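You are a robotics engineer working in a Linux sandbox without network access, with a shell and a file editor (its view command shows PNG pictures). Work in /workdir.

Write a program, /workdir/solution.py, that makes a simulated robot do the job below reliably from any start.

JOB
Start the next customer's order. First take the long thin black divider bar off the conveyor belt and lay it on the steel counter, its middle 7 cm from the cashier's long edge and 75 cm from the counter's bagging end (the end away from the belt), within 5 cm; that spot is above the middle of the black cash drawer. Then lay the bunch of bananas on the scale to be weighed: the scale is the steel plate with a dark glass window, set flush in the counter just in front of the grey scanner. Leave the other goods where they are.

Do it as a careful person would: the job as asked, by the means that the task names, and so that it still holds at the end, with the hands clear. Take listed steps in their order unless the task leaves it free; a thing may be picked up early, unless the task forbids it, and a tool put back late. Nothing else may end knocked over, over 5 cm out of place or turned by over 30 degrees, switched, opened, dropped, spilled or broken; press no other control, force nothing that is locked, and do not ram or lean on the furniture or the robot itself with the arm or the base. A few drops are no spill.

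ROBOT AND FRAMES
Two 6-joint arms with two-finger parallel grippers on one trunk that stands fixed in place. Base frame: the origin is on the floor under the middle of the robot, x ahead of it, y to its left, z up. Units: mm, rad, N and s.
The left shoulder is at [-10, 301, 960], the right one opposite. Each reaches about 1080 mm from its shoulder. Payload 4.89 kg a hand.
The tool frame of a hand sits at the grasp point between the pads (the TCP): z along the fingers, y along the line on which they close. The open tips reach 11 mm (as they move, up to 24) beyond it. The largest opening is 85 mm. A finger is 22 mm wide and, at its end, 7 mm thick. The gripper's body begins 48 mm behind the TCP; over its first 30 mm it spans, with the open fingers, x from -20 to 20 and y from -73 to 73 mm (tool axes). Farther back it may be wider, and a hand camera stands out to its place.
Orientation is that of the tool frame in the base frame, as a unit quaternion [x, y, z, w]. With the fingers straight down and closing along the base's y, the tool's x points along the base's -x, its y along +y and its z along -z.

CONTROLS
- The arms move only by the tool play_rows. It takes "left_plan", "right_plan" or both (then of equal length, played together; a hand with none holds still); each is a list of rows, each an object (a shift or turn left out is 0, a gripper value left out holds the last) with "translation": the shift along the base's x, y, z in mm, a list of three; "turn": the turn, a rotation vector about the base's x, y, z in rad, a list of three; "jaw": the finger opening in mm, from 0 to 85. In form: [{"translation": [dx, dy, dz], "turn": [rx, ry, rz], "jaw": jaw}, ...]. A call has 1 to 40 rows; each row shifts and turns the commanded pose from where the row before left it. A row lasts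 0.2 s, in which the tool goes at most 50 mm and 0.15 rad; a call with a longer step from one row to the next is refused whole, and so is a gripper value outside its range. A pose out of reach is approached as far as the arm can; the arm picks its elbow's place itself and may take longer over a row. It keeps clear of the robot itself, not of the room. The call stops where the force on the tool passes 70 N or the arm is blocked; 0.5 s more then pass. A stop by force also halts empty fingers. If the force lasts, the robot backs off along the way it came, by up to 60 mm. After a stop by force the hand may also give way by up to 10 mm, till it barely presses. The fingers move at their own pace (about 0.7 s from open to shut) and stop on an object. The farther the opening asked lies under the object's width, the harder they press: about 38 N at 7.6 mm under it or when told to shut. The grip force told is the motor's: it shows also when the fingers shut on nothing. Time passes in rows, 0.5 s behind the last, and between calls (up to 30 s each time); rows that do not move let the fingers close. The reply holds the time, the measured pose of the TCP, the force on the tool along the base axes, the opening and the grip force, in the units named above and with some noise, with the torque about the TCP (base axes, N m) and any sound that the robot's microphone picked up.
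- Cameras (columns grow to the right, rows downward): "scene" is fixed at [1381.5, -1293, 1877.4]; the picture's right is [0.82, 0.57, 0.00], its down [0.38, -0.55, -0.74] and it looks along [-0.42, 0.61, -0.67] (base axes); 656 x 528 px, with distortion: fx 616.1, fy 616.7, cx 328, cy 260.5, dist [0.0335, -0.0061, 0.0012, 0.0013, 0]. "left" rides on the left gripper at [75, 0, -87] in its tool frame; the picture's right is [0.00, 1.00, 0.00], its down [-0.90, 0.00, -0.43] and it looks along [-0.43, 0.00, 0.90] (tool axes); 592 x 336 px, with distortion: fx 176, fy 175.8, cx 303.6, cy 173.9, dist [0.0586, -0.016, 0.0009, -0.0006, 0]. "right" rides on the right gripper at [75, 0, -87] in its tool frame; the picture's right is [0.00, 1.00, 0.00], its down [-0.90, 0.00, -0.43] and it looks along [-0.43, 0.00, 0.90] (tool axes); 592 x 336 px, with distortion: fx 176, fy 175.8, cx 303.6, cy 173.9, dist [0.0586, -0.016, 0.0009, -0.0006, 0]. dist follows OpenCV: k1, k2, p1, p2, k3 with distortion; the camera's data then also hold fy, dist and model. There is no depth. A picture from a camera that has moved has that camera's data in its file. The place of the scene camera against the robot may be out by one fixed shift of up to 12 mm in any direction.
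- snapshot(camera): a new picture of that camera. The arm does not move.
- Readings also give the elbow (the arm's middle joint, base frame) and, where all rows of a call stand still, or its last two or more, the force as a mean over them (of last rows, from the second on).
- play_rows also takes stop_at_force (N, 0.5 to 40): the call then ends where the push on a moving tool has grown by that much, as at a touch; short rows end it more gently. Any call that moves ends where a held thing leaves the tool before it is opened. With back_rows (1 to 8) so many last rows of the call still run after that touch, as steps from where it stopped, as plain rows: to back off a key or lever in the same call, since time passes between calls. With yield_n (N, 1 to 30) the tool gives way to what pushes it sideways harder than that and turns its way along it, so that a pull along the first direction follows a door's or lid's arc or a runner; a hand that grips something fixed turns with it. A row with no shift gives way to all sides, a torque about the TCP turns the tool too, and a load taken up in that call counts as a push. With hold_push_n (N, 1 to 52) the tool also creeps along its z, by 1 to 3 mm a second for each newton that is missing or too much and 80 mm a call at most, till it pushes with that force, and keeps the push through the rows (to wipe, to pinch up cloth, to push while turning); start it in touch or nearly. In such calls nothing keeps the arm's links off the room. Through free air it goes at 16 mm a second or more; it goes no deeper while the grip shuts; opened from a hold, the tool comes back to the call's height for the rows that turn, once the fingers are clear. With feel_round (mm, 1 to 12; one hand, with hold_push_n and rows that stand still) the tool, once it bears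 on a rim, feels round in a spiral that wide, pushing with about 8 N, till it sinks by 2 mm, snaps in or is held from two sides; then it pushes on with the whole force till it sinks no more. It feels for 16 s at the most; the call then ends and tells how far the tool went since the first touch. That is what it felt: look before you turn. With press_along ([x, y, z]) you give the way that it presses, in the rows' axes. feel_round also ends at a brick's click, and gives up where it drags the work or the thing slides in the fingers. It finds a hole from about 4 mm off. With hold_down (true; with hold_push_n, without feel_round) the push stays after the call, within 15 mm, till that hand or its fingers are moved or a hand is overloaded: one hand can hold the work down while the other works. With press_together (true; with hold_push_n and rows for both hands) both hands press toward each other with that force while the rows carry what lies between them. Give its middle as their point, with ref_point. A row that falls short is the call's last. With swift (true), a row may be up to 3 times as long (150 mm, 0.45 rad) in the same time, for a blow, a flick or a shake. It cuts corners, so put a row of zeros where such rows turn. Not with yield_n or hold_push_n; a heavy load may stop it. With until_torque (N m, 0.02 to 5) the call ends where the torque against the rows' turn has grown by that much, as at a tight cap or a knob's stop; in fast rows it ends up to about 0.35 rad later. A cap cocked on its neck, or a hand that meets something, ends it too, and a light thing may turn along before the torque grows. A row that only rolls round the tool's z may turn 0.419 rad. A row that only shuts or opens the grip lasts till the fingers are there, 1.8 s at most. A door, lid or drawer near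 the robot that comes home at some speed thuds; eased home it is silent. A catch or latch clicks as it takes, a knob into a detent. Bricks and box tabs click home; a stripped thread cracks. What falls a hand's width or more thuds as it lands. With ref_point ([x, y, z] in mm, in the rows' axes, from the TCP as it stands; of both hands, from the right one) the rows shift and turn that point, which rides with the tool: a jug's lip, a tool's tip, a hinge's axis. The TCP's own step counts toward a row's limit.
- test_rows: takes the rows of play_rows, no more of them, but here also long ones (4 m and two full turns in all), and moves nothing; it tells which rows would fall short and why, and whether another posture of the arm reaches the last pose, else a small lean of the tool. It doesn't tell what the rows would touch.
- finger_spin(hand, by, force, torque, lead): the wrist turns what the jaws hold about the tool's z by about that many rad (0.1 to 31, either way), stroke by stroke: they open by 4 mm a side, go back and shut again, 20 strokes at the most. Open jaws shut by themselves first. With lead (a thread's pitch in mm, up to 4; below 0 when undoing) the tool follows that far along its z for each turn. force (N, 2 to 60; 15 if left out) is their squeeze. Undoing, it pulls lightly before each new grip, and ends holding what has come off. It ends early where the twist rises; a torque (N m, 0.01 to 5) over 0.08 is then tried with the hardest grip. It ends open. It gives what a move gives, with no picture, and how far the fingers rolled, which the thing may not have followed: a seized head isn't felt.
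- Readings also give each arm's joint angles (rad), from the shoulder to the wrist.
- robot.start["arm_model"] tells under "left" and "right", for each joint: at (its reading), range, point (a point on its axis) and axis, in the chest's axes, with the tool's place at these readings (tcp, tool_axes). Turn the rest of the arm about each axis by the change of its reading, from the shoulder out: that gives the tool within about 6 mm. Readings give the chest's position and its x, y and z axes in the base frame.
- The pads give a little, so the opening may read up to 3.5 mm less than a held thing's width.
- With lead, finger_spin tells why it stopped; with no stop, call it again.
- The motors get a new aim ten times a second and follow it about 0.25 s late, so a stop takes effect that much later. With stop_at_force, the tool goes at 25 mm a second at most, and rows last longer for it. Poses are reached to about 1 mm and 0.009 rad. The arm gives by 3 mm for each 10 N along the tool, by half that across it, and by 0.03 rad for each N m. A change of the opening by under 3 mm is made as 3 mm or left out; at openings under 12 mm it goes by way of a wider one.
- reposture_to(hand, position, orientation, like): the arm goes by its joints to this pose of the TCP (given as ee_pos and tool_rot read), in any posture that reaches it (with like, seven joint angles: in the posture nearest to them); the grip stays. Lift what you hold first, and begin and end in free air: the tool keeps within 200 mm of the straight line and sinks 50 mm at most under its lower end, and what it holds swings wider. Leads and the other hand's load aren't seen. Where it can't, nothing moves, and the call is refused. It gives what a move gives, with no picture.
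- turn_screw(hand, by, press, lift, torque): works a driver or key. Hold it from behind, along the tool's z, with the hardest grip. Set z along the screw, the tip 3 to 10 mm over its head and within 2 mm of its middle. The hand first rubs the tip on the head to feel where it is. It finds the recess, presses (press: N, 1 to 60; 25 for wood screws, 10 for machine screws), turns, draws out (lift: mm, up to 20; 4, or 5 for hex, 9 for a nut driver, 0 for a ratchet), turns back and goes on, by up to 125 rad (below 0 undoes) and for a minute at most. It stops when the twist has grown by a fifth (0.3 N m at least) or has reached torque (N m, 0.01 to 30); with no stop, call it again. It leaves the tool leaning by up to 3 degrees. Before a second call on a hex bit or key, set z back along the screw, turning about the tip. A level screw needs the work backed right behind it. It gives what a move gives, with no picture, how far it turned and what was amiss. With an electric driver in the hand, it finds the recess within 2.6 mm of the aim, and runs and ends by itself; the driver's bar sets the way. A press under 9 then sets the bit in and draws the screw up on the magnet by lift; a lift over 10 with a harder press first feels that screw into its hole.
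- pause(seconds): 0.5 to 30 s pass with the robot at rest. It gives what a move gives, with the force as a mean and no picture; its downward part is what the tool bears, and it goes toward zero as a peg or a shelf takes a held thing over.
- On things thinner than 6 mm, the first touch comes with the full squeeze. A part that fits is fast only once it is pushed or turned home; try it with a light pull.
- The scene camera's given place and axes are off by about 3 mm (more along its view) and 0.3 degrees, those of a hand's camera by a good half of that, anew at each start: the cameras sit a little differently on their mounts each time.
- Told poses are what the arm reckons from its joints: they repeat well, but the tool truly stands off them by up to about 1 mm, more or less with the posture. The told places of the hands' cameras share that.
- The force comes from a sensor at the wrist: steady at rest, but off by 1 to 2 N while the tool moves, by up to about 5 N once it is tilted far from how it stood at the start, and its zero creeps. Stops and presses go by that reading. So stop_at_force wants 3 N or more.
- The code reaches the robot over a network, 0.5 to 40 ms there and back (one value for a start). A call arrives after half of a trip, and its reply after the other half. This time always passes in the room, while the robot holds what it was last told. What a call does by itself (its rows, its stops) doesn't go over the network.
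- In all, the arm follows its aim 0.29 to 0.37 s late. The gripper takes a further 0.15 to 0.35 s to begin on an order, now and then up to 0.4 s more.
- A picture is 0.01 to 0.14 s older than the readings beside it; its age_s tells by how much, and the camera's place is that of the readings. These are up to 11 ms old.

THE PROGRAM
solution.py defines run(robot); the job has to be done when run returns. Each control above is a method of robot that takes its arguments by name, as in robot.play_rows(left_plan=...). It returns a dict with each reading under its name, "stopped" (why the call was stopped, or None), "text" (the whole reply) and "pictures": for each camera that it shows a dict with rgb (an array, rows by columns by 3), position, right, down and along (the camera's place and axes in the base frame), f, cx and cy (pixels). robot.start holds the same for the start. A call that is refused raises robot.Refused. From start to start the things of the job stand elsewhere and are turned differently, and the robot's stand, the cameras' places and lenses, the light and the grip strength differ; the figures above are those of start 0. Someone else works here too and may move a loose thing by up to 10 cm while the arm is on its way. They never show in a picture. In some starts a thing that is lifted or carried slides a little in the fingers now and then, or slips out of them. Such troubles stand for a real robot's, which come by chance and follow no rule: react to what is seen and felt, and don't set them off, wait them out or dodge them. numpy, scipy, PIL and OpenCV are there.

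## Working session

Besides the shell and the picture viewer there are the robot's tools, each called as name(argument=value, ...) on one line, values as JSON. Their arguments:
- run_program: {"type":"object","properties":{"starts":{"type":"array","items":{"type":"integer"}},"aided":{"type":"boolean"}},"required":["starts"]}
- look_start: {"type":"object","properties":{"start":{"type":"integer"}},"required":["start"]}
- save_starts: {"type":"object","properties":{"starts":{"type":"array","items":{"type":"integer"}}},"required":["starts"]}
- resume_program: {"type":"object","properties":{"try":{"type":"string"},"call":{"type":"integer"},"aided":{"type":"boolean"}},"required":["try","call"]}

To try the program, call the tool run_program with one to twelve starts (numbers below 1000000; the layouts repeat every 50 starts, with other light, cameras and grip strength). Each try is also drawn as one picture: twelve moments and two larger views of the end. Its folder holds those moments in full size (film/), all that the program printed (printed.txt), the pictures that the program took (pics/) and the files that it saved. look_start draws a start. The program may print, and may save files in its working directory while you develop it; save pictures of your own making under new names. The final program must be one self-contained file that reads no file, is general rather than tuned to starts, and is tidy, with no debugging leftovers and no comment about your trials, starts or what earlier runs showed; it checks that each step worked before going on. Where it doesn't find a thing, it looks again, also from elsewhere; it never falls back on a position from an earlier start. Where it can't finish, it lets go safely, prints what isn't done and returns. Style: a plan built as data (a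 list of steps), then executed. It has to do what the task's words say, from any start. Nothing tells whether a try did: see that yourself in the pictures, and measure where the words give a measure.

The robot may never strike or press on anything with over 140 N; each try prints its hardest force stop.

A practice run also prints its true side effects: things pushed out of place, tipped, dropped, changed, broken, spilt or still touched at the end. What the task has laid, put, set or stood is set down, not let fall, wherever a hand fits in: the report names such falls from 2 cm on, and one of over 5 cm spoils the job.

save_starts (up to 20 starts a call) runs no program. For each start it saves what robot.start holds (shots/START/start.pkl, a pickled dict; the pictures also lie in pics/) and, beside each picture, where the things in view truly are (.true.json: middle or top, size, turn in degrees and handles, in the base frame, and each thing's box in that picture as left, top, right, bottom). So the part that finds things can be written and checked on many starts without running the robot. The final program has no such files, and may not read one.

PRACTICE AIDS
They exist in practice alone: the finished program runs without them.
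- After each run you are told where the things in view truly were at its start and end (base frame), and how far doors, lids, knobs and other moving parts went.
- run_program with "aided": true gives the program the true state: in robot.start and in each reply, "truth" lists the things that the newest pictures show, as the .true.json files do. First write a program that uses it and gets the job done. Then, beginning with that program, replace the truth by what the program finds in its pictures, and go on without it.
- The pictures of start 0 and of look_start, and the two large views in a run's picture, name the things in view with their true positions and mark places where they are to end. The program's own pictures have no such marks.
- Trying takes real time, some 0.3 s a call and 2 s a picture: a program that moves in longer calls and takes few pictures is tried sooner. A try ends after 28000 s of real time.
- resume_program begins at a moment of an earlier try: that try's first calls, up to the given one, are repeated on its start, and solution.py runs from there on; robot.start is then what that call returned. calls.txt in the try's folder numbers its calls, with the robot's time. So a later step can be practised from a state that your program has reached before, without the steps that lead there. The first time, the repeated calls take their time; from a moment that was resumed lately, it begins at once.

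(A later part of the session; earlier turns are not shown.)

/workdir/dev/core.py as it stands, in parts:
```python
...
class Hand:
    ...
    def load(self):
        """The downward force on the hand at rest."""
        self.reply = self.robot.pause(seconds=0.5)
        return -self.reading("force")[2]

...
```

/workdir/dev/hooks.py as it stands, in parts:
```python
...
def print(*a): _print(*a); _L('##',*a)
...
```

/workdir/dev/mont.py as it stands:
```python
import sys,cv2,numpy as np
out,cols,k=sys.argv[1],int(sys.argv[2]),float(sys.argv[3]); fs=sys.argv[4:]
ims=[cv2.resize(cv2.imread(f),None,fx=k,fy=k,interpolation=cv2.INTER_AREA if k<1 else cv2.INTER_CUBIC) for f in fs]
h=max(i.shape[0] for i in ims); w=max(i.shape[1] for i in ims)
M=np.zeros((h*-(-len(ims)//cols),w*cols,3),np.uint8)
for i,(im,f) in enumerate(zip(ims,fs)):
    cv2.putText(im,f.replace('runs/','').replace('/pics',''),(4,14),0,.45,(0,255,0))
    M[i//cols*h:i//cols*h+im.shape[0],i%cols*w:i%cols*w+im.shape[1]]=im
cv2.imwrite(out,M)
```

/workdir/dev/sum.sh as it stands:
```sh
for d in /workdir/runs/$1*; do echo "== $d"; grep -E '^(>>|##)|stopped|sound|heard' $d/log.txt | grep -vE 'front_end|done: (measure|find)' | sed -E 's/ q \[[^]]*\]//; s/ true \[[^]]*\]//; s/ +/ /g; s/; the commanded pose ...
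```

```bash
cd /workdir; for s in 4 23 21 0 12 15; do echo == $s; sed -n '/done: lay the div/,$p' runs/009_start$s/log.txt | sed -E 's/ q \[[^]]*\]//; s/ +/ /g; s/; the commanded pose.*//; s/stopped in row//; s/\(right hand\)//' | awk '/track_bunch/{p=1} p' | grep -vE '^jaw(5|4|8)|scene' | cut -c1-130; done
```

```text
== 4
>> track_bunch [ 661. -225. -4.] err [ 0.3 -0.4 0.2] true [ 661. -225. -4.] 0.0s
feel 99.3 [731.0, -229.8, 900.7] F [-0.1, 0.2, 0.4] w 64.1 0.2 
pause 100.3 [730.9, -229.8, 900.6] F [-0.1, 0.3, 0.5] w 64.1 0.0 
>> track_bunch [ 662. -225. -4.] err [ 0.9 0.6 -0.3] true [ 661. -225. -4.] 0.0s
jaw37 108.0 [730.7, -230.0, 900.8] F [-0.1, -0.4, 0.0] w 36.7 0.6 
jaw34 109.3 [730.8, -230.1, 900.8] F [0.3, -0.3, -0.5] w 33.8 0.2 
jaw31 110.5 [731.0, -230.0, 899.9] F [0.6, 0.5, -0.1] w 32.0 8.6 
jaw28 113.0 [731.0, -229.9, 900.9] F [-0.4, 0.3, -0.1] w 28.8 8.5 
jaw25 115.4 [731.2, -230.1, 901.2] F [0.5, 1.1, 0.6] w 27.4 12.7 
jaw22 117.6 [730.8, -229.9, 901.1] F [0.2, 0.0, 0.1] w 25.2 17.0 
go 119.2 [731.6, -230.1, 925.6] F [-0.1, 0.0, -5.6] w 25.2 16.8 
pause 120.2 [731.7, -230.1, 925.6] F [-0.2, 0.3, -5.7] w 25.2 17.5 
go 123.0 [776.0, -424.4, 926.3] F [-0.2, -0.1, -5.2] w 25.2 17.9 
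pause 124.0 [776.0, -424.1, 926.4] F [-0.3, 0.3, -5.0] w 25.2 16.9 
go 132.7 [657.0, -467.9, 925.8] F [-0.3, 0.1, -5.3] w 25.9 19.3 
go 134.1 [647.3, -454.6, 925.7] F [-0.1, -0.1, -5.6] w 25.2 17.9 
pause 135.1 [647.3, -454.6, 925.7] F [-0.5, -0.1, -5.3] w 25.6 17.5 
go 137.9 [854.5, -454.7, 926.1] F [-0.5, -0.3, -5.4] w 25.6 18.4 
feel 139.8 [854.5, -454.5, 901.8] F [-0.8, -1.0, -2.4] w 25.2 17.4  2 : the force on the tool changed by as much as was asked
jaw64 141.6 [854.4, -454.9, 900.9] F [-0.6, 0.2, 0.0] w 64.1 0.1 
go 143.0 [854.5, -454.8, 1030.2] F [-0.4, 0.2, -0.2] w 64.1 0.2 
go 148.7 [812.9, -418.1, 1116.3] F [-0.5, 0.0, -1.1] w 64.1 0.1 
>> find_bunch [ 921. -423. 207.] err [ 1.1 2.9 -0.3] true [ 921. -420. -153.] 0.4s
## done: lay the bananas on the scale
== 23
>> track_bunch [ 617. -228. -6.] err [ 0.3 -0.5 -0. ] true [ 617. -227. -6.] 0.0s
feel 76.0 [686.3, -235.2, 901.7] F [0.0, -1.0, 1.1] w 64.4 0.0 
pause 77.0 [686.1, -235.2, 901.6] F [0.0, -0.9, 1.1] w 64.4 0.1 
>> track_bunch [ 619. -227. -7.] err [ 1.7 0.3 -0.6] true [ 617. -227. -6.] 0.0s
jaw37 85.4 [686.1, -235.1, 901.7] F [-0.2, -1.0, 1.0] w 37.1 0.0 
jaw34 86.7 [686.2, -235.3, 901.7] F [0.0, -1.7, 1.0] w 34.3 0.0 
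jaw31 90.0 [685.9, -234.7, 900.5] F [0.3, -1.1, 0.8] w 32.0 5.2 
jaw28 92.4 [686.0, -235.0, 901.6] F [0.2, -0.9, 0.3] w 29.2 8.1 
jaw25 94.8 [686.4, -235.1, 901.7] F [-0.4, -0.2, 0.1] w 27.3 12.5 
jaw22 97.2 [685.9, -235.1, 901.6] F [-0.5, -0.2, 0.1] w 26.5 17.1 
go 99.8 [686.4, -235.1, 925.9] F [0.1, -0.9, -5.3] w 26.5 16.7 
pause 100.8 [686.3, -235.0, 925.9] F [0.2, -0.8, -5.3] w 26.5 17.5 
go 103.6 [718.8, -427.3, 925.8] F [0.2, -0.7, -5.2] w 26.5 17.6 
pause 104.6 [718.8, -427.2, 925.8] F [0.0, -0.6, -5.2] w 26.5 17.9 
go 113.3 [598.1, -463.8, 926.0] F [0.2, -1.0, -4.5] w 26.9 17.8 
go 114.6 [590.9, -453.6, 925.7] F [0.0, -1.0, -4.6] w 26.9 18.5 
pause 115.7 [591.0, -453.6, 925.8] F [0.1, -1.0, -4.6] w 26.9 18.2 
go 118.6 [807.0, -454.2, 926.1] F [-0.7, -1.3, -5.2] w 26.9 18.1 
feel 120.5 [806.2, -454.6, 902.7] F [-0.3, -0.7, -2.9] w 26.1 16.8  2 : the force on the tool changed by as much as was asked
jaw64 122.4 [806.2, -454.6, 902.8] F [-0.3, -0.8, 0.0] w 64.0 0.0 
go 124.1 [806.6, -454.6, 1030.6] F [-0.3, -1.1, 0.1] w 64.0 0.0 
go 129.9 [762.8, -420.3, 1115.1] F [-0.8, -2.1, 1.5] w 64.0 0.1 
>> find_bunch [ 873. -424. 205.] err [ 0.2 1.6 -0.6] true [ 872. -422. -154.] 0.6s
## done: lay the bananas on the scale
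== 21
>> track_bunch None err None true [ 562. -165. 158.] 0.1s
## lay the bananas on the scale: it no longer lies where it was seen
go 71.8 [489.0, -190.6, 1030.2] F [-0.4, -0.7, -0.2] w 64.5 0.1 
go 73.8 [518.1, -128.4, 1135.1] F [-0.4, 0.3, 0.0] w 64.0 0.2 
>> find_bunch [ 571. -133. 159.] err [-0.5 -0.2 -0.1] true [ 570. -133. 159.] 0.4s
jaw64 78.0 [518.1, -128.4, 1135.0] F [-0.5, 0.3, 0.1] w 64.0 0.0 
go 79.9 [506.1, -107.7, 965.5] F [0.4, 0.3, -0.4] w 64.0 0.0 
>> track_bunch [ 570. -133. 158.] err [-0.3 -0.4 -1. ] true [ 570. -133. 159.] 0.0s
feel 83.2 [506.5, -107.2, 901.5] F [0.0, -0.1, -0.1] w 64.0 0.2 
pause 84.2 [506.6, -107.1, 901.6] F [-0.2, -0.3, 0.0] w 64.0 0.0 
>> track_bunch [ 577. -105. 175.] err [ 3.8 -28.1 16.1] true [ 570. -133. 159.] 0.0s
jaw37 92.3 [506.6, -107.1, 901.6] F [0.2, -0.4, -0.3] w 37.2 0.1 
jaw34 93.6 [506.5, -107.1, 901.6] F [-0.1, -0.2, 0.1] w 34.4 0.3 
jaw31 96.0 [506.9, -107.0, 901.7] F [1.6, -0.8, -1.3] w 34.9 0.0  3 : the held thing left the tool
jaw28 97.4 [506.3, -106.9, 901.4] F [-0.9, -1.1, -0.6] w 29.6 14.2 
go 100.1 [507.0, -107.3, 925.7] F [0.3, 0.0, -6.0] w 29.2 10.8 
pause 101.1 [507.1, -107.3, 925.8] F [0.5, 0.2, -5.9] w 28.8 10.0 
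jaw25 102.8 [506.9, -107.2, 926.2] F [0.0, 0.4, -6.1] w 27.5 16.9 
go 106.2 [538.9, -390.5, 926.1] F [-0.6, 1.2, -6.0] w 27.3 17.6 
pause 107.2 [539.0, -390.3, 926.2] F [-0.5, 0.8, -6.1] w 27.5 17.6 
go 109.5 [535.1, -417.0, 925.8] F [-0.5, 0.6, -6.6] w 27.5 17.6 
pause 110.5 [535.1, -416.9, 925.8] F [-0.5, 0.5, -6.6] w 27.3 17.8 
go 113.4 [748.4, -416.8, 926.1] F [-0.1, -0.1, -5.4] w 27.5 18.0 
feel 115.3 [748.5, -417.3, 904.3] F [-0.1, -0.1, -5.1] w 27.3 15.9  2 : the force on the tool changed by as much as was asked
jaw64 117.1 [748.5, -417.3, 904.4] F [0.1, 0.0, -0.9] w 64.0 0.1 
go 118.6 [748.2, -417.4, 1030.1] F [-0.1, 0.0, -1.0] w 64.0 0.0 
go 120.6 [713.9, -417.8, 1115.3] F [-0.6, 0.3, 0.5] w 64.0 0.1 
>> find_bunch [ 822. -418. 178.] err [-0.8 -1.1 -0.8] true [ 821. -419. 179.] 0.4s
## done: lay the bananas on the scale
== 0
>> track_bunch [ 639. -306. -76.] err [-25.9 10.7 0.8] true [ 634. -334. -77.] 0.0s
## lay the bananas on the scale: it no longer lies where it was seen
go 74.9 [664.7, -323.8, 1029.7] F [-0.2, 0.2, 0.2] w 64.0 0.1 
go 78.8 [567.5, -345.6, 1135.3] F [0.5, 1.2, 1.1] w 64.0 0.0 
>> find_bunch [ 632. -346. 284.] err [0.3 0.9 0.9] true [ 631. -346. -77.] 0.2s
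jaw64 82.7 [567.5, -345.6, 1135.3] F [0.4, 1.6, 0.6] w 64.0 0.0 
go 86.2 [648.2, -412.9, 966.4] F [0.3, 0.1, 0.7] w 64.0 0.0 
>> track_bunch [ 632. -346. -77.] err [-0. 0.5 0. ] true [ 631. -346. -77.] 0.0s
feel 89.7 [646.1, -413.3, 900.4] F [0.0, -0.3, 0.9] w 64.0 0.1 
pause 90.7 [646.2, -413.3, 900.5] F [-0.1, -0.2, 0.8] w 64.0 0.1 
>> track_bunch [ 633. -347. -77.] err [ 1.5 1.4 -0.3] true [ 631. -346. -77.] 0.0s
jaw37 99.0 [646.0, -413.2, 900.5] F [-0.2, -0.6, 0.7] w 37.1 0.4 
jaw34 100.7 [646.0, -413.4, 900.4] F [-0.2, -1.1, 0.0] w 33.9 3.2 
jaw31 102.4 [646.1, -413.5, 899.7] F [-0.4, -0.1, 0.8] w 32.0 7.8 
jaw28 105.8 [647.0, -413.3, 899.3] F [-0.3, 0.4, -2.0] w 29.4 10.2 
jaw25 107.5 [646.5, -413.2, 900.5] F [0.5, 0.3, 0.3] w 27.5 15.1 
go 109.3 [646.4, -413.2, 926.4] F [0.1, 0.0, -5.5] w 27.5 14.8 
pause 110.3 [646.5, -413.3, 926.7] F [0.3, 0.3, -5.9] w 27.5 15.5 
go 113.6 [717.1, -535.6, 925.2] F [0.2, 0.2, -5.8] w 27.5 15.3 
pause 114.6 [717.1, -535.6, 925.2] F [0.1, 0.3, -5.6] w 27.5 15.6 
go 119.9 [641.6, -501.7, 925.9] F [0.9, -0.1, -5.5] w 28.2 15.6 
pause 120.9 [641.7, -501.7, 926.1] F [1.2, -0.1, -5.5] w 28.2 15.8 
go 123.8 [857.0, -502.3, 926.3] F [0.1, 0.1, -5.0] w 28.2 16.2 
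feel 125.8 [857.0, -502.9, 901.9] F [0.8, 0.6, -2.3] w 27.2 13.8  2 : the force on the tool changed by as much as was asked
jaw64 127.7 [857.6, -502.6, 901.5] F [0.4, 0.3, 0.6] w 64.0 0.1 
go 129.2 [857.9, -502.4, 1029.9] F [0.3, 0.6, 0.2] w 64.0 0.0 
go 135.3 [809.5, -470.2, 1115.9] F [-0.1, 1.8, -0.1] w 64.0 0.0 
>> find_bunch [ 925. -470. 209.] err [-0.5 2.4 0.7] true [ 923. -468. -152.] 0.6s
## done: lay the bananas on the scale
== 12
>> track_bunch [ 606. -234. 83.] err [ 0.1 -0.1 0.2] true [ 606. -234. 83.] 0.0s
feel 74.8 [613.7, -165.7, 901.1] F [0.2, 0.0, 0.6] w 64.0 0.2 
pause 75.9 [613.7, -165.7, 901.3] F [0.2, -0.1, 0.3] w 64.0 0.1 
>> track_bunch [ 606. -232. 83.] err [ 1.9 0.6 -0.1] true [ 606. -234. 83.] 0.0s
jaw37 83.9 [613.7, -165.7, 900.3] F [0.9, 0.4, 0.4] w 37.2 0.2 
jaw34 85.3 [613.7, -165.4, 900.3] F [0.7, 1.0, 0.0] w 34.0 3.3 
jaw31 87.8 [613.8, -165.2, 900.4] F [-0.4, 1.0, 0.5] w 31.5 6.8 
jaw28 89.9 [613.9, -166.1, 900.9] F [-1.0, 0.3, 0.2] w 29.6 8.0 
jaw25 91.6 [613.9, -166.0, 901.3] F [-0.5, 0.7, -0.1] w 27.2 14.2 
go 94.7 [614.2, -165.8, 925.6] F [0.1, 0.1, -6.2] w 28.9 16.5 
pause 95.7 [614.2, -165.8, 925.7] F [-0.1, 0.1, -6.0] w 28.9 15.9 
go 99.0 [672.8, -403.9, 926.0] F [0.4, 0.8, -5.8] w 28.3 16.3 
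pause 100.0 [672.7, -403.6, 926.0] F [0.0, 0.7, -5.6] w 28.3 16.0 
go 104.9 [603.2, -437.9, 924.6] F [0.2, 0.1, -5.8] w 28.3 16.0 
pause 105.9 [604.1, -437.4, 924.9] F [0.4, 0.1, -5.2] w 28.3 16.1 
go 108.8 [804.9, -436.0, 926.8] F [-0.2, -0.1, -5.6] w 28.9 16.5 
feel 110.5 [804.6, -436.8, 907.8] F [0.0, 0.0, -5.8] w 28.3 15.0  2 : the force on the tool changed by as much as was asked
jaw64 112.4 [804.4, -436.9, 908.9] F [0.1, 0.1, 0.3] w 64.0 0.1 
go 113.8 [804.9, -436.3, 1029.5] F [0.3, -0.2, -0.6] w 64.0 0.0 
go 119.5 [758.6, -473.3, 1116.8] F [1.4, -0.6, -0.4] w 64.0 0.0 
>> find_bunch [ 863. -474. 144.] err [ 5.5 -0.1 -3.2] true [ 868. -477. 147.] 0.5s
## done: lay the bananas on the scale
== 15
>> track_bunch [ 554. -227. 159.] err [0.3 0.4 0.1] true [ 554. -227. 159.] 0.0s
feel 74.6 [489.3, -202.3, 900.8] F [0.3, 0.3, -0.1] w 64.4 0.1 
pause 75.7 [489.4, -202.5, 900.8] F [0.7, -0.1, -0.1] w 64.4 0.0 
>> track_bunch [ 559. -198. 172.] err [ 5.9 -29.2 13.5] true [ 554. -227. 159.] 0.0s
jaw37 83.7 [489.3, -202.5, 900.8] F [0.5, -0.4, -0.1] w 37.2 0.2 
jaw34 85.2 [489.3, -202.2, 901.0] F [0.0, 1.0, 0.3] w 34.0 1.7 
jaw31 87.0 [489.1, -202.8, 900.0] F [-0.5, 0.1, 0.7] w 31.6 5.0 
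jaw28 89.7 [489.6, -202.5, 899.6] F [-0.8, 0.7, -3.7] w 29.9 10.0 
jaw25 91.2 [489.7, -202.6, 900.0] F [0.1, 0.4, -4.0] w 28.7 15.1 
go 93.8 [488.9, -203.0, 926.2] F [0.3, 0.1, -5.8] w 28.7 14.7 
pause 94.8 [488.9, -203.0, 926.2] F [0.1, 0.5, -5.9] w 28.7 14.7 
go 97.7 [539.1, -394.7, 926.5] F [0.0, -0.1, -5.6] w 28.1 12.6 
pause 98.7 [539.0, -394.4, 926.4] F [0.1, -0.3, -5.8] w 28.1 13.5 
go 101.0 [535.1, -420.7, 926.4] F [0.5, 0.4, -5.2] w 28.1 13.0 
pause 102.0 [535.1, -420.6, 926.4] F [0.2, 1.0, -5.4] w 28.4 14.0 
go 104.9 [747.7, -419.2, 925.5] F [-0.2, 0.2, -6.1] w 28.1 12.9 
feel 106.7 [748.1, -419.2, 904.7] F [-0.4, -0.3, -5.5] w 27.5 11.8  2 : the force on the tool changed by as much as was asked
jaw64 108.6 [748.3, -419.4, 905.5] F [0.2, 0.6, -0.3] w 64.4 0.1 
go 110.1 [748.4, -419.4, 1030.0] F [0.1, 0.0, -0.5] w 64.4 0.0 
go 112.1 [716.0, -415.5, 1114.9] F [-0.9, 1.8, -1.1] w 64.4 0.0 
>> find_bunch [ 821. -422. 176.] err [-0.4 0.4 -0.1] true [ 821. -422. 176.] 0.5s
## done: lay the bananas on the scale
```

```bash
cd /workdir; sed -n '/jaw0/,/done: lay the div/p' runs/009_start4/log.txt | sed -E 's/ q \[[^]]*\]//; s/ +/ /g; s/; the commanded pose.*//; s/stopped in row//; s/\(right hand\)//' | cut -c1-140; cut -c1-70 runs/009_start4/calls.txt | sed -n '20,82p' | awk '{printf "%s %s %s %s | ", $1,$2,$3,$4}'
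```

```text
jaw0 31.5 [1021.1, -573.0, 897.8] F [-1.2, 1.1, -0.2] w 28.1 31.5 
go 33.1 [1020.6, -572.8, 923.2] F [-0.6, 1.0, -2.0] w 28.1 31.9 
>> find_bunch scene [ 656. -219. 357.] err [-5.4 5.1 0.6] true [ 661. -225. -4.] 0.3s
go 35.6 [869.0, -524.0, 923.8] F [0.5, 1.4, 2.3] w 0.0 21.7  9 : the held thing left the tool
## lay the divider bar on the counter:  9 : the held thing left the tool
jaw52 37.6 [868.7, -524.0, 924.1] F [-0.6, 0.6, -0.6] w 51.8 0.1 
go 39.0 [842.5, -515.6, 1029.6] F [-0.3, 1.0, -1.0] w 51.8 0.1 
>> find_bunch scene None err None true [ 661. -225. -4.] 0.0s
go 41.9 [604.5, -225.4, 1134.8] F [0.1, 0.2, -0.3] w 51.8 0.0 
jaw85 43.7 [604.8, -225.6, 1134.7] F [-0.3, 0.1, -0.3] w 85.0 0.1 
>> find_bunch [ 659. -226. 356.] err [-1.5 -0.8 0.1] true [ 661. -225. -4.] 0.3s
go 47.0 [823.5, -545.9, 1114.9] F [-0.6, 0.7, -0.7] w 85.0 0.0 
>> find_bar [ 974. -557. 340.] err [-0.1 3.3 -1. ] true [ 975. -554. 161.] 1.9s
jaw52 50.8 [823.4, -545.9, 1114.6] F [-0.3, 0.9, -0.6] w 51.8 0.0 
go 52.4 [882.9, -523.4, 957.0] F [-0.5, 1.3, -0.5] w 51.8 0.0 
>> track_bar [ 975. -555. -20.] err [-0.2 1.3 -0.8] true [ 975. -554. 161.] 0.1s
feel 55.7 [908.5, -532.1, 897.8] F [-1.1, 1.1, -0.9] w 51.8 0.1 
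pause 56.7 [908.6, -532.1, 897.8] F [-1.0, 1.3, -0.8] w 51.8 0.0 
jaw0 58.5 [908.5, -532.0, 897.8] F [-0.7, 1.3, -0.7] w 28.1 31.9 
go 60.1 [908.5, -532.2, 922.4] F [-0.5, 1.2, -1.7] w 28.1 31.6 
>> find_bunch scene None err None true [ 661. -225. -4.] 0.3s
go 62.7 [791.0, -489.2, 923.0] F [-0.4, 0.9, -2.0] w 28.1 31.9 
go 66.5 [491.9, -396.6, 923.4] F [0.0, 0.9, -1.2] w 28.1 31.8 
go 71.5 [527.3, -350.0, 922.5] F [-1.2, 2.0, -0.7] w 28.1 32.1 
go 76.4 [527.0, 76.6, 922.9] F [-1.0, 1.6, -1.0] w 28.1 31.6 
go 77.4 [527.5, 75.1, 923.2] F [-0.7, 1.9, -1.2] w 28.1 31.9 
feel 79.3 [527.0, 74.8, 900.3] F [-0.6, 2.0, 0.4] w 28.1 31.7  2 : the force on the tool changed by as much as was asked
jaw52 81.1 [527.9, 75.2, 900.3] F [-0.9, 1.5, 0.6] w 51.8 0.0 
go 82.5 [527.4, 102.5, 1029.5] F [-0.9, 1.9, 0.2] w 51.8 0.0 
go 86.1 [521.8, 4.6, 1134.2] F [-0.1, 0.9, -0.5] w 52.6 0.0 
jaw85 87.9 [521.8, 4.7, 1134.1] F [-0.5, 0.6, -0.9] w 85.3 0.0 
>> find_bar [526. 1. 90.] err [-3.3 1.5 0.5] true [528. 4. 90.] 1.7s
## done: lay the divider bar on the counter
20 35.6 s play_rows | 21 37.6 s play_rows | 22 39.0 s play_rows | 23 39.0 s snapshot | 24 41.9 s play_rows | 25 43.7 s play_rows | 26 43.7 s snapshot | 27 47.0 s play_rows | 28 47.0 s snapshot | 29 50.8 s play_rows | 30 52.4 s play_rows | 31 52.4 s snapshot | 32 55.7 s play_rows | 33 56.7 s pause | 34 58.5 s play_rows | 35 60.1 s play_rows | 36 60.1 s snapshot | 37 62.7 s play_rows | 38 66.5 s play_rows | 39 71.5 s play_rows | 40 76.4 s play_rows | 41 77.4 s play_rows | 42 79.3 s play_rows | 43 81.1 s play_rows | 44 82.5 s play_rows | 45 86.1 s play_rows | 46 87.9 s play_rows | 47 87.9 s snapshot | 48 89.7 s snapshot | 49 92.1 s play_rows | 50 92.1 s snapshot | 51 94.0 s play_rows | 52 96.0 s play_rows | 53 96.0 s snapshot | 54 99.3 s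 play_rows | 55 100.3 s pause | 56 100.3 s snapshot | 57 101.8 s play_rows | 58 103.0 s play_rows | 59 104.2 s play_rows | 60 105.6 s play_rows | 61 106.8 s play_rows | 62 108.0 s play_rows | 63 109.3 s play_rows | 64 110.5 s play_rows | 65 113.0 s play_rows | 66 115.4 s play_rows | 67 117.6 s play_rows | 68 119.2 s play_rows | 69 120.2 s pause | 70 123.0 s play_rows | 71 124.0 s pause | 72 132.7 s play_rows | 73 134.1 s play_rows | 74 135.1 s pause | 75 137.9 s play_rows | 76 139.8 s play_rows | 77 141.6 s play_rows | 78 143.0 s play_rows | 79 143.0 s snapshot | 80 148.7 s play_rows | 81 150.3 s play_rows | 82 150.3 s snapshot | 
```

View /workdir/runs/009_start4/film.png

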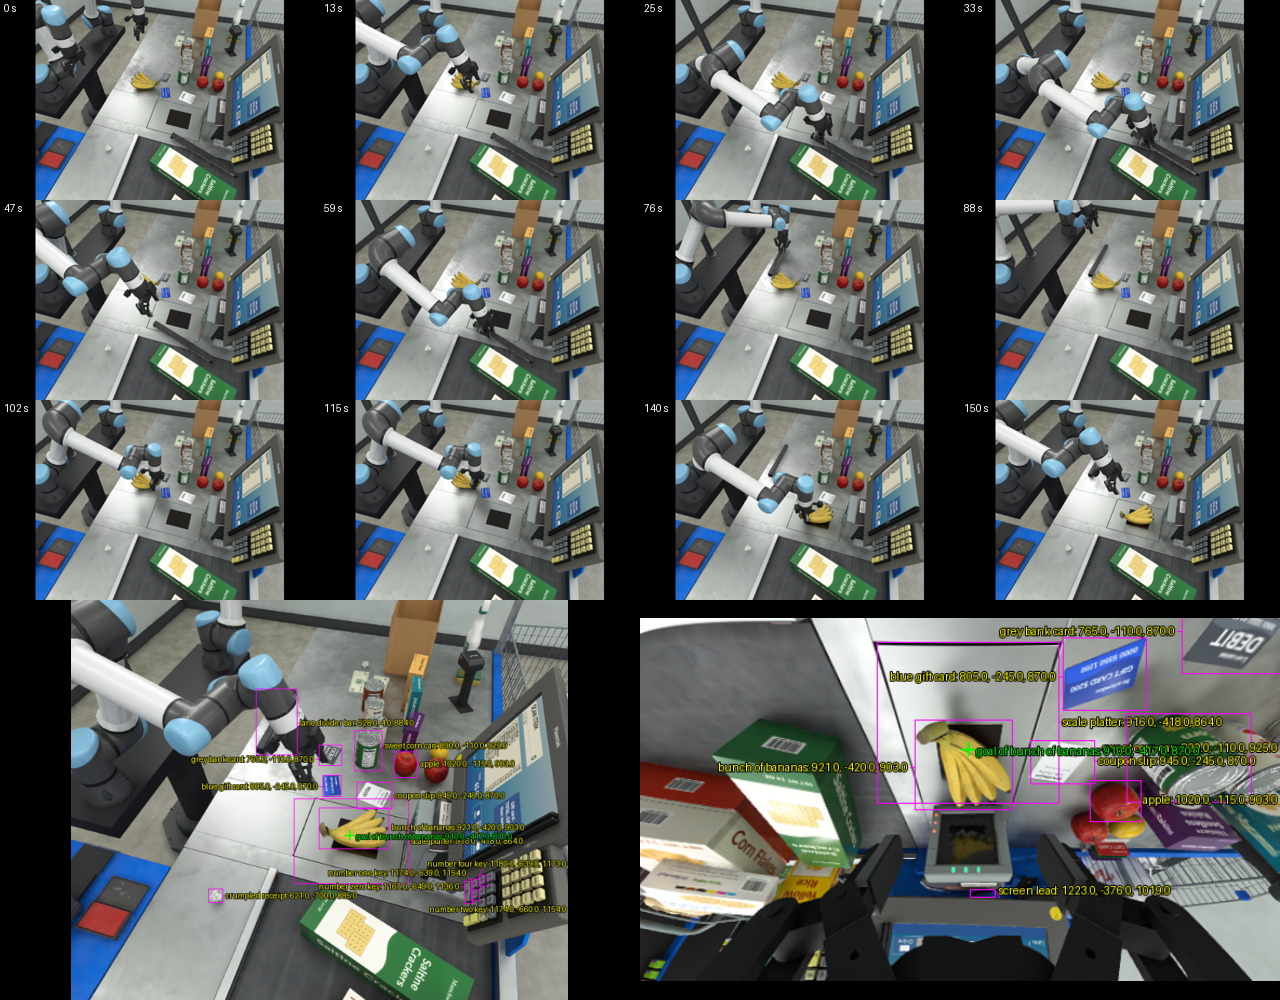

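```bash
cd /workdir; cat > solution.py <<'E'
def run(robot):
    r=robot.start; print(r['text'][:60].replace('\n',' '), r.get('right_width'), r.get('right_grip_force'), r.get('right_moment'))
E
```

```text
(no output)
```

resume_program(try="009_start4", call=69)

```text
start 4: the program ran to its end; ended at 120 s after 0 calls; force stops 0; side effects: bananas broken; bananas is still touched; picture: runs/010_start4/film.png
truly, at the start (base frame, mm): lane divider bar middle [1088.0, -593.0, 884.0], turned 162.0 degrees; front strip top [585.0, 0.0, 870.0], turned -90.0 degrees; bunch of bananas middle [661.0, -225.0, 903.0], turned -4.0 degrees; scale top [910.0, -417.0, 870.0], turned -90.0 degrees; grey bank card middle [765.0, -110.0, 870.0], turned -96.0 degrees; cash drawer middle [577.0, 6.0, 752.0], slid to 0.0 (shut 0.0, open 310.0); tomato soup can middle [870.0, 90.0, 920.0], turned -65.0 degrees; baked beans can middle [850.0, 180.0, 925.0], turned -90.0 degrees; tomato soup can middle [900.0, -10.0, 920.0], turned -110.0 degrees; sweet corn can middle [890.0, -110.0, 925.0], turned -85.0 degrees; belt switch middle [471.0, -418.0, 764.0], turned to -12.0 degrees (shut -12.0, open 12.0); lane light switch middle [471.0, -504.0, 766.0], turned to 12.0 degrees (shut -12.0, open 12.0); till power switch middle [471.0, -332.0, 766.0], turned to 12.0 degrees (shut -12.0, open 12.0); blue gift card middle [805.0, -245.0, 870.0], turned -70.0 degrees; crumpled receipt middle [621.0, -700.0, 885.0], turned -90.0 degrees; ink pad middle [385.0, -790.0, 878.0], turned 0.0 degrees
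truly, at the end (base frame, mm): lane divider bar middle [528.0, 4.0, 884.0], turned 90.0 degrees; front strip top [585.0, 0.0, 870.0], turned -90.0 degrees; bunch of bananas middle [660.0, -223.0, 930.0], turned -4.0 degrees; scale top [910.0, -417.0, 870.0], turned -90.0 degrees; blue gift card middle [805.0, -245.0, 870.0], turned -70.0 degrees; grey bank card middle [765.0, -110.0, 870.0], turned -96.0 degrees; sweet corn can middle [890.0, -110.0, 925.0], turned -85.0 degrees; coupon slip middle [945.0, -245.0, 870.0], its own corners [[911.0, -198.0, 870.0], [895.0, -274.0, 870.0], [978.0, -292.0, 870.0], [995.0, -216.0, 870.0]], 100% lying open; scale platter middle [916.0, -418.0, 864.0], slid to 0.0 (shut 0.0, open 8.0); tomato soup can middle [900.0, -10.0, 920.0], turned -110.0 degrees; apple middle [1020.0, -115.0, 903.0], turned -90.0 degrees; tomato soup can middle [870.0, 90.0, 920.0], turned -65.0 degrees; raisin box middle [1020.0, -10.0, 935.0], turned -96.0 degrees; apple middle [1120.0, -115.0, 903.0], turned -20.0 degrees; baked beans can middle [850.0, 180.0, 925.0], turned -90.0 degrees; lemon middle [1120.0, -20.0, 898.0], turned -70.0 degrees
truly, parts that move: cash drawer slides from 0 (shut) to 310 (open) mm: 0 at the start, 0 to 0 on the way, 0 at the end; belt switch turns from -12 (shut) to 12 (open) degrees: -12 at the start, -12 to -12 on the way, -12 at the end; lane light switch turns from -12 (shut) to 12 (open) degrees: 12 at the start, 12 to 12 on the way, 12 at the end; till power switch turns from -12 (shut) to 12 (open) degrees: 12 at the start, 12 to 12 on the way, 12 at the end; scale platter slides from 0 (shut) to 8 (open) mm: 0 at the start, 0 to 0 on the way, 0 at the end; number zero key slides from 0 (shut) to 3 (open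) mm: -0 at the start, -0 to -0 on the way, -0 at the end; number one key slides from 0 (shut) to 3 (open) mm: -0 at the start, -0 to -0 on the way, -0 at the end; double zero key slides from 0 (shut) to 3 (open) mm: -0 at the start, -0 to -0 on the way, -0 at the end
time_s: 120.2 left_ee_pos: [439.3, 906.6, 1200.4] left_tool_ 25.2 17.2 [-0.07, -0.45, -0.01]
```

resume_program(try="009_start4", call=65)

```text
start 4: the program ran to its end; ended at 113 s after 0 calls; force stops 0; side effects: bananas is still touched; picture: runs/011_start4/film.png
truly, at the start (base frame, mm): lane divider bar middle [1088.0, -593.0, 884.0], turned 162.0 degrees; front strip top [585.0, 0.0, 870.0], turned -90.0 degrees; bunch of bananas middle [661.0, -225.0, 903.0], turned -4.0 degrees; scale top [910.0, -417.0, 870.0], turned -90.0 degrees; grey bank card middle [765.0, -110.0, 870.0], turned -96.0 degrees; cash drawer middle [577.0, 6.0, 752.0], slid to 0.0 (shut 0.0, open 310.0); tomato soup can middle [870.0, 90.0, 920.0], turned -65.0 degrees; baked beans can middle [850.0, 180.0, 925.0], turned -90.0 degrees; tomato soup can middle [900.0, -10.0, 920.0], turned -110.0 degrees; sweet corn can middle [890.0, -110.0, 925.0], turned -85.0 degrees; belt switch middle [471.0, -418.0, 764.0], turned to -12.0 degrees (shut -12.0, open 12.0); lane light switch middle [471.0, -504.0, 766.0], turned to 12.0 degrees (shut -12.0, open 12.0); till power switch middle [471.0, -332.0, 766.0], turned to 12.0 degrees (shut -12.0, open 12.0); blue gift card middle [805.0, -245.0, 870.0], turned -70.0 degrees; crumpled receipt middle [621.0, -700.0, 885.0], turned -90.0 degrees; ink pad middle [385.0, -790.0, 878.0], turned 0.0 degrees
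truly, at the end (base frame, mm): lane divider bar middle [528.0, 4.0, 884.0], turned 90.0 degrees; front strip top [585.0, 0.0, 870.0], turned -90.0 degrees; bunch of bananas middle [660.0, -223.0, 905.0], turned -4.0 degrees; scale top [910.0, -417.0, 870.0], turned -90.0 degrees; blue gift card middle [805.0, -245.0, 870.0], turned -70.0 degrees; grey bank card middle [765.0, -110.0, 870.0], turned -96.0 degrees; sweet corn can middle [890.0, -110.0, 925.0], turned -85.0 degrees; coupon slip middle [945.0, -245.0, 870.0], its own corners [[911.0, -198.0, 870.0], [895.0, -274.0, 870.0], [978.0, -292.0, 870.0], [995.0, -216.0, 870.0]], 100% lying open; scale platter middle [916.0, -418.0, 864.0], slid to 0.0 (shut 0.0, open 8.0); tomato soup can middle [900.0, -10.0, 920.0], turned -110.0 degrees; apple middle [1020.0, -115.0, 903.0], turned -90.0 degrees; tomato soup can middle [870.0, 90.0, 920.0], turned -65.0 degrees; raisin box middle [1020.0, -10.0, 935.0], turned -96.0 degrees; apple middle [1120.0, -115.0, 903.0], turned -20.0 degrees; baked beans can middle [850.0, 180.0, 925.0], turned -90.0 degrees; lemon middle [1120.0, -20.0, 898.0], turned -70.0 degrees
truly, parts that move: cash drawer slides from 0 (shut) to 310 (open) mm: 0 at the start, 0 to 0 on the way, 0 at the end; belt switch turns from -12 (shut) to 12 (open) degrees: -12 at the start, -12 to -12 on the way, -12 at the end; lane light switch turns from -12 (shut) to 12 (open) degrees: 12 at the start, 12 to 12 on the way, 12 at the end; till power switch turns from -12 (shut) to 12 (open) degrees: 12 at the start, 12 to 12 on the way, 12 at the end; scale platter slides from 0 (shut) to 8 (open) mm: 0 at the start, 0 to 0 on the way, 0 at the end; number zero key slides from 0 (shut) to 3 (open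) mm: -0 at the start, -0 to -0 on the way, -0 at the end; number one key slides from 0 (shut) to 3 (open) mm: -0 at the start, -0 to -0 on the way, -0 at the end; double zero key slides from 0 (shut) to 3 (open) mm: -0 at the start, -0 to -0 on the way, -0 at the end
time_s: 113.0 left_ee_pos: [439.3, 906.6, 1200.4] left_tool_ 28.8 8.3 [-0.06, -0.2, -0.04]
```

resume_program(try="009_start4", call=67)

```text
start 4: the program ran to its end; ended at 118 s after 0 calls; force stops 0; side effects: bananas broken; bananas is still touched; picture: runs/012_start4/film.png
truly, at the start (base frame, mm): lane divider bar middle [1088.0, -593.0, 884.0], turned 162.0 degrees; front strip top [585.0, 0.0, 870.0], turned -90.0 degrees; bunch of bananas middle [661.0, -225.0, 903.0], turned -4.0 degrees; scale top [910.0, -417.0, 870.0], turned -90.0 degrees; grey bank card middle [765.0, -110.0, 870.0], turned -96.0 degrees; cash drawer middle [577.0, 6.0, 752.0], slid to 0.0 (shut 0.0, open 310.0); tomato soup can middle [870.0, 90.0, 920.0], turned -65.0 degrees; baked beans can middle [850.0, 180.0, 925.0], turned -90.0 degrees; tomato soup can middle [900.0, -10.0, 920.0], turned -110.0 degrees; sweet corn can middle [890.0, -110.0, 925.0], turned -85.0 degrees; belt switch middle [471.0, -418.0, 764.0], turned to -12.0 degrees (shut -12.0, open 12.0); lane light switch middle [471.0, -504.0, 766.0], turned to 12.0 degrees (shut -12.0, open 12.0); till power switch middle [471.0, -332.0, 766.0], turned to 12.0 degrees (shut -12.0, open 12.0); blue gift card middle [805.0, -245.0, 870.0], turned -70.0 degrees; crumpled receipt middle [621.0, -700.0, 885.0], turned -90.0 degrees; ink pad middle [385.0, -790.0, 878.0], turned 0.0 degrees
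truly, at the end (base frame, mm): lane divider bar middle [528.0, 4.0, 884.0], turned 90.0 degrees; front strip top [585.0, 0.0, 870.0], turned -90.0 degrees; bunch of bananas middle [659.0, -222.0, 906.0], turned -5.0 degrees; scale top [910.0, -417.0, 870.0], turned -90.0 degrees; blue gift card middle [805.0, -245.0, 870.0], turned -70.0 degrees; grey bank card middle [765.0, -110.0, 870.0], turned -96.0 degrees; sweet corn can middle [890.0, -110.0, 925.0], turned -85.0 degrees; coupon slip middle [945.0, -245.0, 870.0], its own corners [[911.0, -198.0, 870.0], [895.0, -274.0, 870.0], [978.0, -292.0, 870.0], [995.0, -216.0, 870.0]], 100% lying open; scale platter middle [916.0, -418.0, 864.0], slid to 0.0 (shut 0.0, open 8.0); tomato soup can middle [900.0, -10.0, 920.0], turned -110.0 degrees; apple middle [1020.0, -115.0, 903.0], turned -90.0 degrees; cash drawer middle [577.0, 6.0, 752.0], slid to 0.0 (shut 0.0, open 310.0); tomato soup can middle [870.0, 90.0, 920.0], turned -65.0 degrees; raisin box middle [1020.0, -10.0, 935.0], turned -96.0 degrees; apple middle [1120.0, -115.0, 903.0], turned -20.0 degrees; baked beans can middle [850.0, 180.0, 925.0], turned -90.0 degrees
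truly, parts that move: cash drawer slides from 0 (shut) to 310 (open) mm: 0 at the start, 0 to 0 on the way, 0 at the end; belt switch turns from -12 (shut) to 12 (open) degrees: -12 at the start, -12 to -12 on the way, -12 at the end; lane light switch turns from -12 (shut) to 12 (open) degrees: 12 at the start, 12 to 12 on the way, 12 at the end; till power switch turns from -12 (shut) to 12 (open) degrees: 12 at the start, 12 to 12 on the way, 12 at the end; scale platter slides from 0 (shut) to 8 (open) mm: 0 at the start, 0 to 0 on the way, 0 at the end
time_s: 117.6 left_ee_pos: [439.2, 906.6, 1200.5] left_tool_ 25.2 16.0 [-0.1, -0.03, -0.01]
```

```bash
cd /workdir; for d in runs/00[3-7]*; do echo "== $d $(ls $d | tr '\n' ' ')"; done | cut -c1-150 | head -8; ls runs/009_start4/pics | grep png | tail -6; python3 dev/mont.py /tmp/a.jpg 2 1.4 runs/009_start4/pics/05{3,6}_right.png runs/009_start15/pics/$(ls runs/009_start15/pics | grep right.png | tail -3 | head -1) runs/009_start15/pics/$(ls runs/009_start15/pics | grep right.png | tail -2 | head -1)
```

```text
== runs/003_start0 calls.txt film film.png pics printed.txt solution.py 
== runs/004_start0 calls.txt film film.png pics printed.txt solution.py 
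== runs/004_start4 calls.txt film film.png pics printed.txt solution.py 
== runs/005_start1 calls.txt film film.png pics printed.txt solution.py 
== runs/005_start2 calls.txt film film.png pics printed.txt solution.py 
== runs/005_start3 calls.txt film film.png pics printed.txt solution.py 
== runs/005_start4 calls.txt film film.png pics printed.txt solution.py 
== runs/006_start1 calls.txt film film.png log.txt pics printed.txt solution.py 
061_scene.png
063_right.png
067_right.png
070_right.png
099_scene.png
102_right.png[ WARN:0@0.008] global loadsave.cpp:275 findDecoder imread_('runs/009_start4/pics/053_right.png'): can't open/read file: check file path/integrity
Traceback (most recent call last):
  File "/workdir/dev/mont.py", line 3, in <module>
    ims=[cv2.resize(cv2.imread(f),None,fx=k,fy=k,interpolation=cv2.INTER_AREA if k<1 else cv2.INTER_CUBIC) for f in fs]
         ~~~~~~~~~~^^^^^^^^^^^^^^^^^^^^^^^^^^^^^^^^^^^^^^^^^^^^^^^^^^^^^^^^^^^^^^^^^^^^^^^^^^^^^^^^^^^^^^^
cv2.error: OpenCV(4.12.0) /io/opencv/modules/imgproc/src/resize.cpp:4208: error: (-215:Assertion failed) !ssize.empty() in function 'resize'
```

View /tmp/a.jpg

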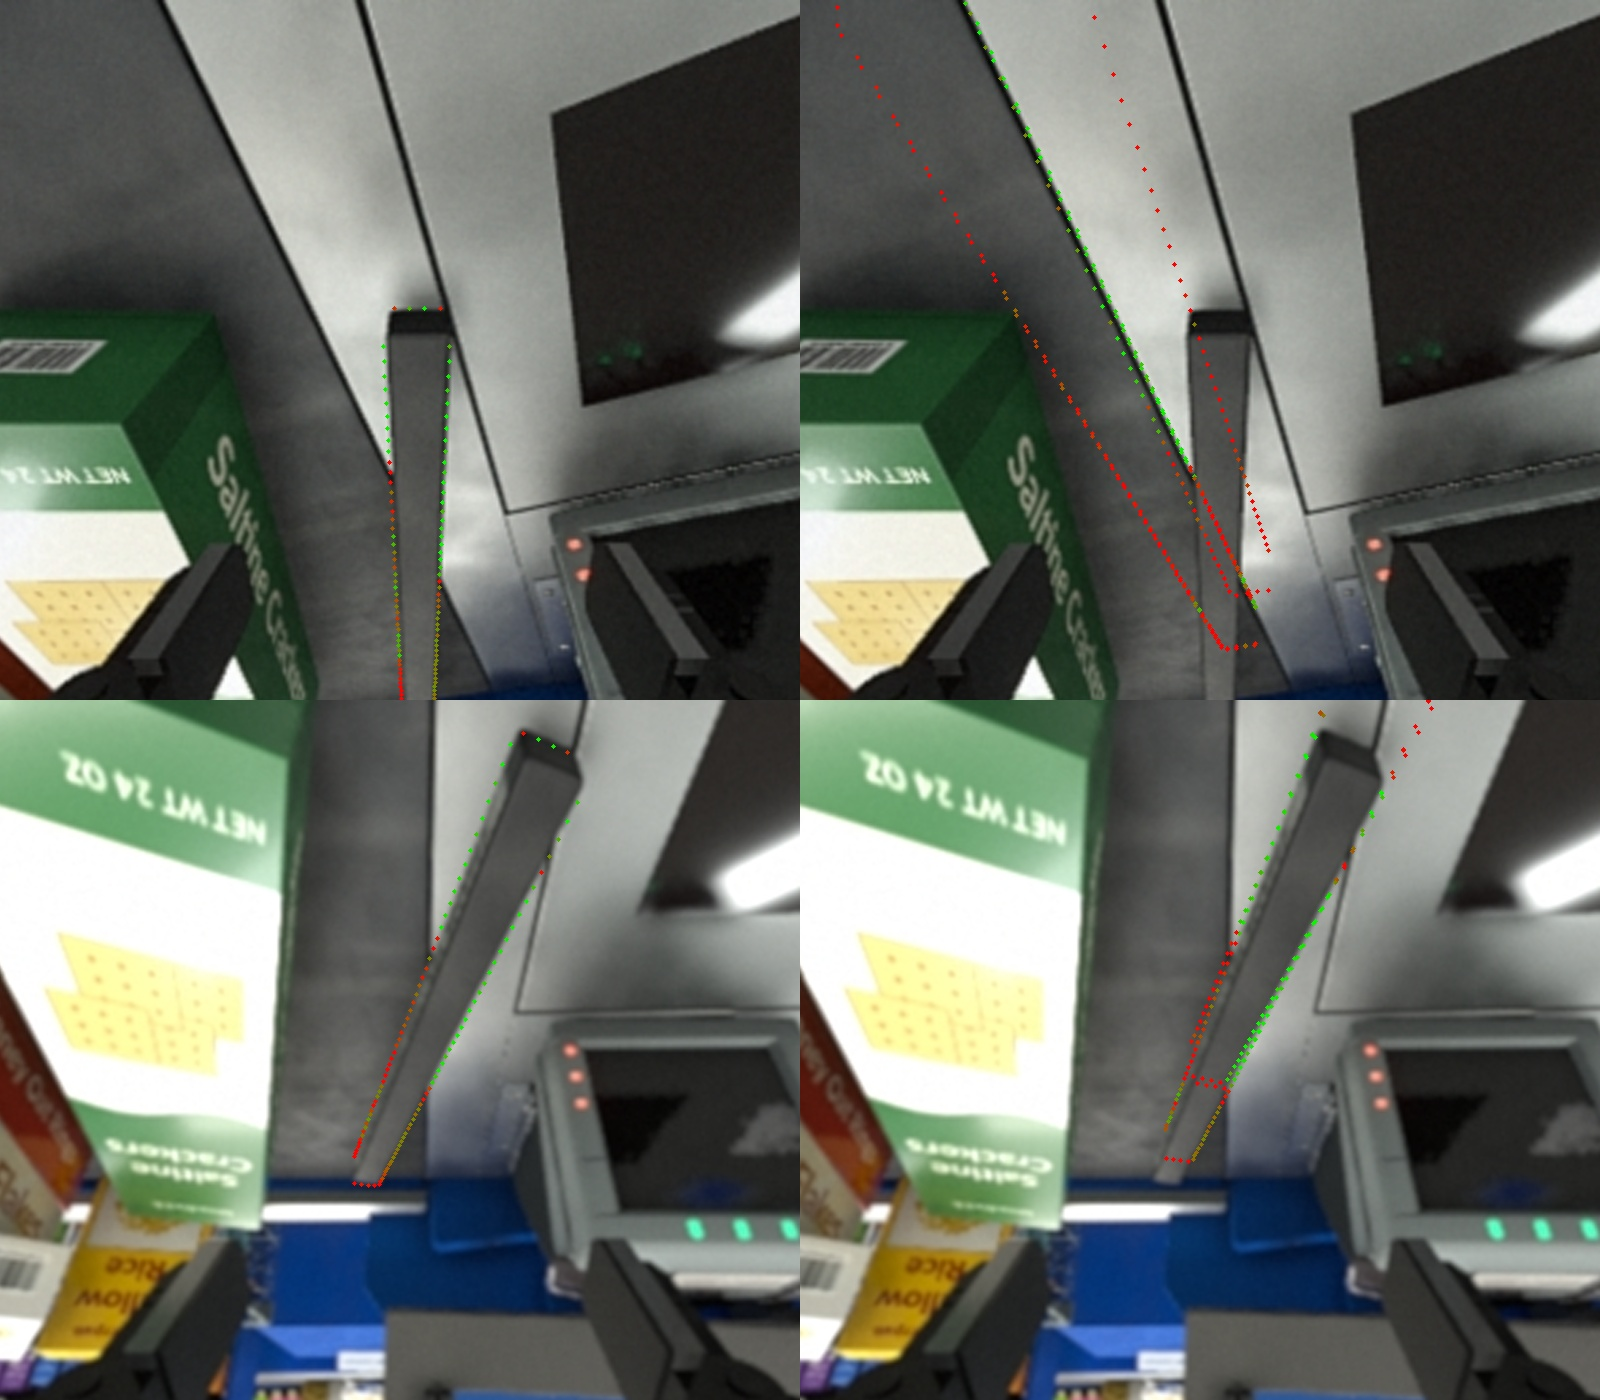

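```bash
cd /workdir; python3 - <<'E'
import pickle
d=pickle.load(open('runs/009_start4/data.pkl','rb'))
print(d[-3][2]['bunch of bananas']); print(d[-1][2]['bunch of bananas'])
E
for r in 003_start0 004_start0 004_start4 005_start1 005_start2 005_start3 005_start4; do echo == $r; tail -n 40 runs/$r/printed.txt | cut -c1-150 | grep -E 'jaw|sq|grip' | tail -7; done; for r in 006_start4 006_start1 007_start{0,2,5,12,15,23}; do echo == $r; grep -E '^jaw(1|2|3)' runs/$r/log.txt | sed -E 's/ q \[[^]]*\]//; s/\[[^]]*\]//g' | cut -c1-60 | tr '\n' ';'; echo; done; python3 dev/mont.py /tmp/a.jpg 2 1.3 runs/009_start4/pics/0{67,70}_right.png runs/009_start15/pics/$(ls runs/009_start15/pics | grep right.png | tail -3 | head -1) runs/009_start15/pics/$(ls runs/009_start15/pics | grep right.png | tail -2 | head -1)
```

```text
{'name': 'bunch of bananas', 'centre': [661.0, -225.0, 903.0], 'size': [180.0, 123.0, 66.0], 'yaw': -4.0, 'tilt': 0, 'foot_top_z': [870.0, 936.0]}
{'name': 'bunch of bananas', 'centre': [921.0, -420.0, 903.0], 'size': [180.0, 123.0, 66.0], 'yaw': -153.0, 'tilt': 1, 'foot_top_z': [868.0, 937.0]}
== 003_start0
left_grip_force: 0.1
right_grip_force: 0.0
jaw 35.4 [1034.9, -626.3, 898.0] F [-0.1, 1.5, 0.4] M [-0.2, -0.05, -0.03] w 28.2 38.1 q [-0.347, 1.241, 0.0, 0.389, 2.07, 1.557, -0.021] None []
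jaw 47.7 [802.9, -550.2, 898.1] F [0.2, 1.9, 0.5] M [-0.23, 0.07, -0.1] w 60.2 0.1 q [-0.36, 0.59, 0.0, 1.635, 2.669, 1.548, -0.042] None []
== 004_start0
jaw 73.4 [667.2, -451.2, 904.9] F [0.5, 0.1, 0.2] M [-0.01, 0.08, 0.0] w 84.8 0.0 q [-0.272, 0.386, 0.0, 1.742, 2.129, 1.574, 1.597] None []
jaw 81.3 [680.3, -431.4, 891.2] F [-0.9, 0.6, 0.9] M [-0.06, 0.06, 0.05] w 67.8 0.8 q [-0.236, 0.429, 0.0, 1.717, 2.145, 1.571, 1.641] None []
jaw 95.3 [680.1, -431.4, 900.1] F [-0.2, 0.4, -0.1] M [-0.07, -0.03, 0.0] w 84.8 0.0 q [-0.236, 0.417, 0.0, 1.707, 2.124, 1.571, 1.642] None []
jaw 104.1 [680.7, -474.3, 913.8] F [0.0, 0.0, 1.2] M [-0.2, 0.13, 0.04] w 32.3 34.0 q [-0.3, 0.408, 0.0, 1.679, 2.084, 1.58, 1.424] None []
jaw 118.9 [680.6, -474.1, 913.5] F [0.9, 0.6, 0.6] M [-0.07, 0.13, 0.01] w 84.8 0.1 q [-0.304, 0.408, 0.0, 1.681, 2.086, 1.571, 1.422] None []
== 004_start4
jaw 72.0 [631.7, -229.5, 896.5] F [-0.2, 0.4, 0.0] M [-0.03, -0.03, -0.02] w 85.3 0.1 q [0.098, 0.387, 0.0, 1.765, 2.149, 1.571, 0.058] None []
jaw 79.6 [597.2, -227.1, 890.9] F [-0.3, 0.3, 0.5] M [-0.03, -0.05, 0.0] w 68.4 0.1 q [0.108, 0.33, 0.0, 1.866, 2.19, 1.571, 0.068] None []
jaw 93.6 [596.7, -226.8, 887.8] F [-0.3, 0.3, 0.5] M [-0.04, -0.05, 0.01] w 85.3 0.0 q [0.108, 0.332, 0.0, 1.871, 2.203, 1.571, 0.07] None []
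jaw 102.2 [603.7, -230.4, 915.0] F [2.4, 0.2, 0.9] M [-0.18, -0.12, 0.1] w 23.0 31.1 q [0.105, 0.307, 0.0, 1.822, 2.129, 1.581, -0.248] None []
jaw 116.3 [603.3, -230.5, 917.2] F [-0.5, 0.1, 0.2] M [0.0, -0.08, -0.03] w 85.3 0.1 q [0.103, 0.302, 0.0, 1.824, 2.128, 1.576, -0.244] None []
== 005_start1
jaw 10.8 [748.2, -228.9, 921.3] F [1.4, 0.5, 1.2] M [-0.12, 0.06, -0.01] w 37.3 25.8 q [0.084, 0.597, 0.0, 1.361, 1.958, 1.576, 0.103] None []
jaw 26.0 [748.8, -228.3, 921.5] F [-0.1, -0.1, 0.0] M [0.0, -0.03, 0.01] w 69.9 0.1 q [0.084, 0.597, 0.0, 1.361, 1.96, 1.571, 0.099] None []
== 005_start2
jaw 11.5 [519.8, -272.8, 915.4] F [-0.8, -1.3, 0.4] M [-0.05, 0.28, 0.1] w 27.5 32.2 q [0.026, 0.103, 0.0, 2.079, 2.176, 1.564, 1.888] None []
jaw 27.0 [520.6, -272.8, 916.2] F [0.4, -0.5, 0.1] M [0.07, 0.06, 0.0] w 69.5 0.0 q [0.021, 0.099, 0.0, 2.082, 2.183, 1.557, 1.887] None []
== 005_start3
jaw 12.4 [596.3, -253.8, 909.2] F [-0.8, -0.2, -0.3] M [-0.34, -0.02, 0.05] w 27.9 24.6 q [0.065, 0.284, 0.0, 1.873, 2.159, 1.581, 1.616] None []
jaw 27.6 [596.2, -254.1, 910.8] F [0.2, -0.1, 0.0] M [0.03, 0.02, -0.01] w 70.0 0.1 q [0.059, 0.283, 0.0, 1.869, 2.149, 1.571, 1.609] None []
== 005_start4
jaw 11.8 [733.7, -230.4, 916.2] F [2.3, -0.7, 1.6] M [-0.29, 0.01, 0.11] w 25.9 30.9 q [0.086, 0.569, 0.0, 1.421, 1.991, 1.581, 0.152] None []
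jaw 27.6 [733.6, -230.8, 922.0] F [-0.3, 0.1, 0.0] M [0.01, -0.05, -0.01] w 69.8 0.1 q [0.082, 0.572, 0.0, 1.393, 1.943, 1.574, 0.15] None []
== 006_start4

== 006_start1

== 007_start0

== 007_start2

== 007_start5

== 007_start12

== 007_start15

== 007_start23
```

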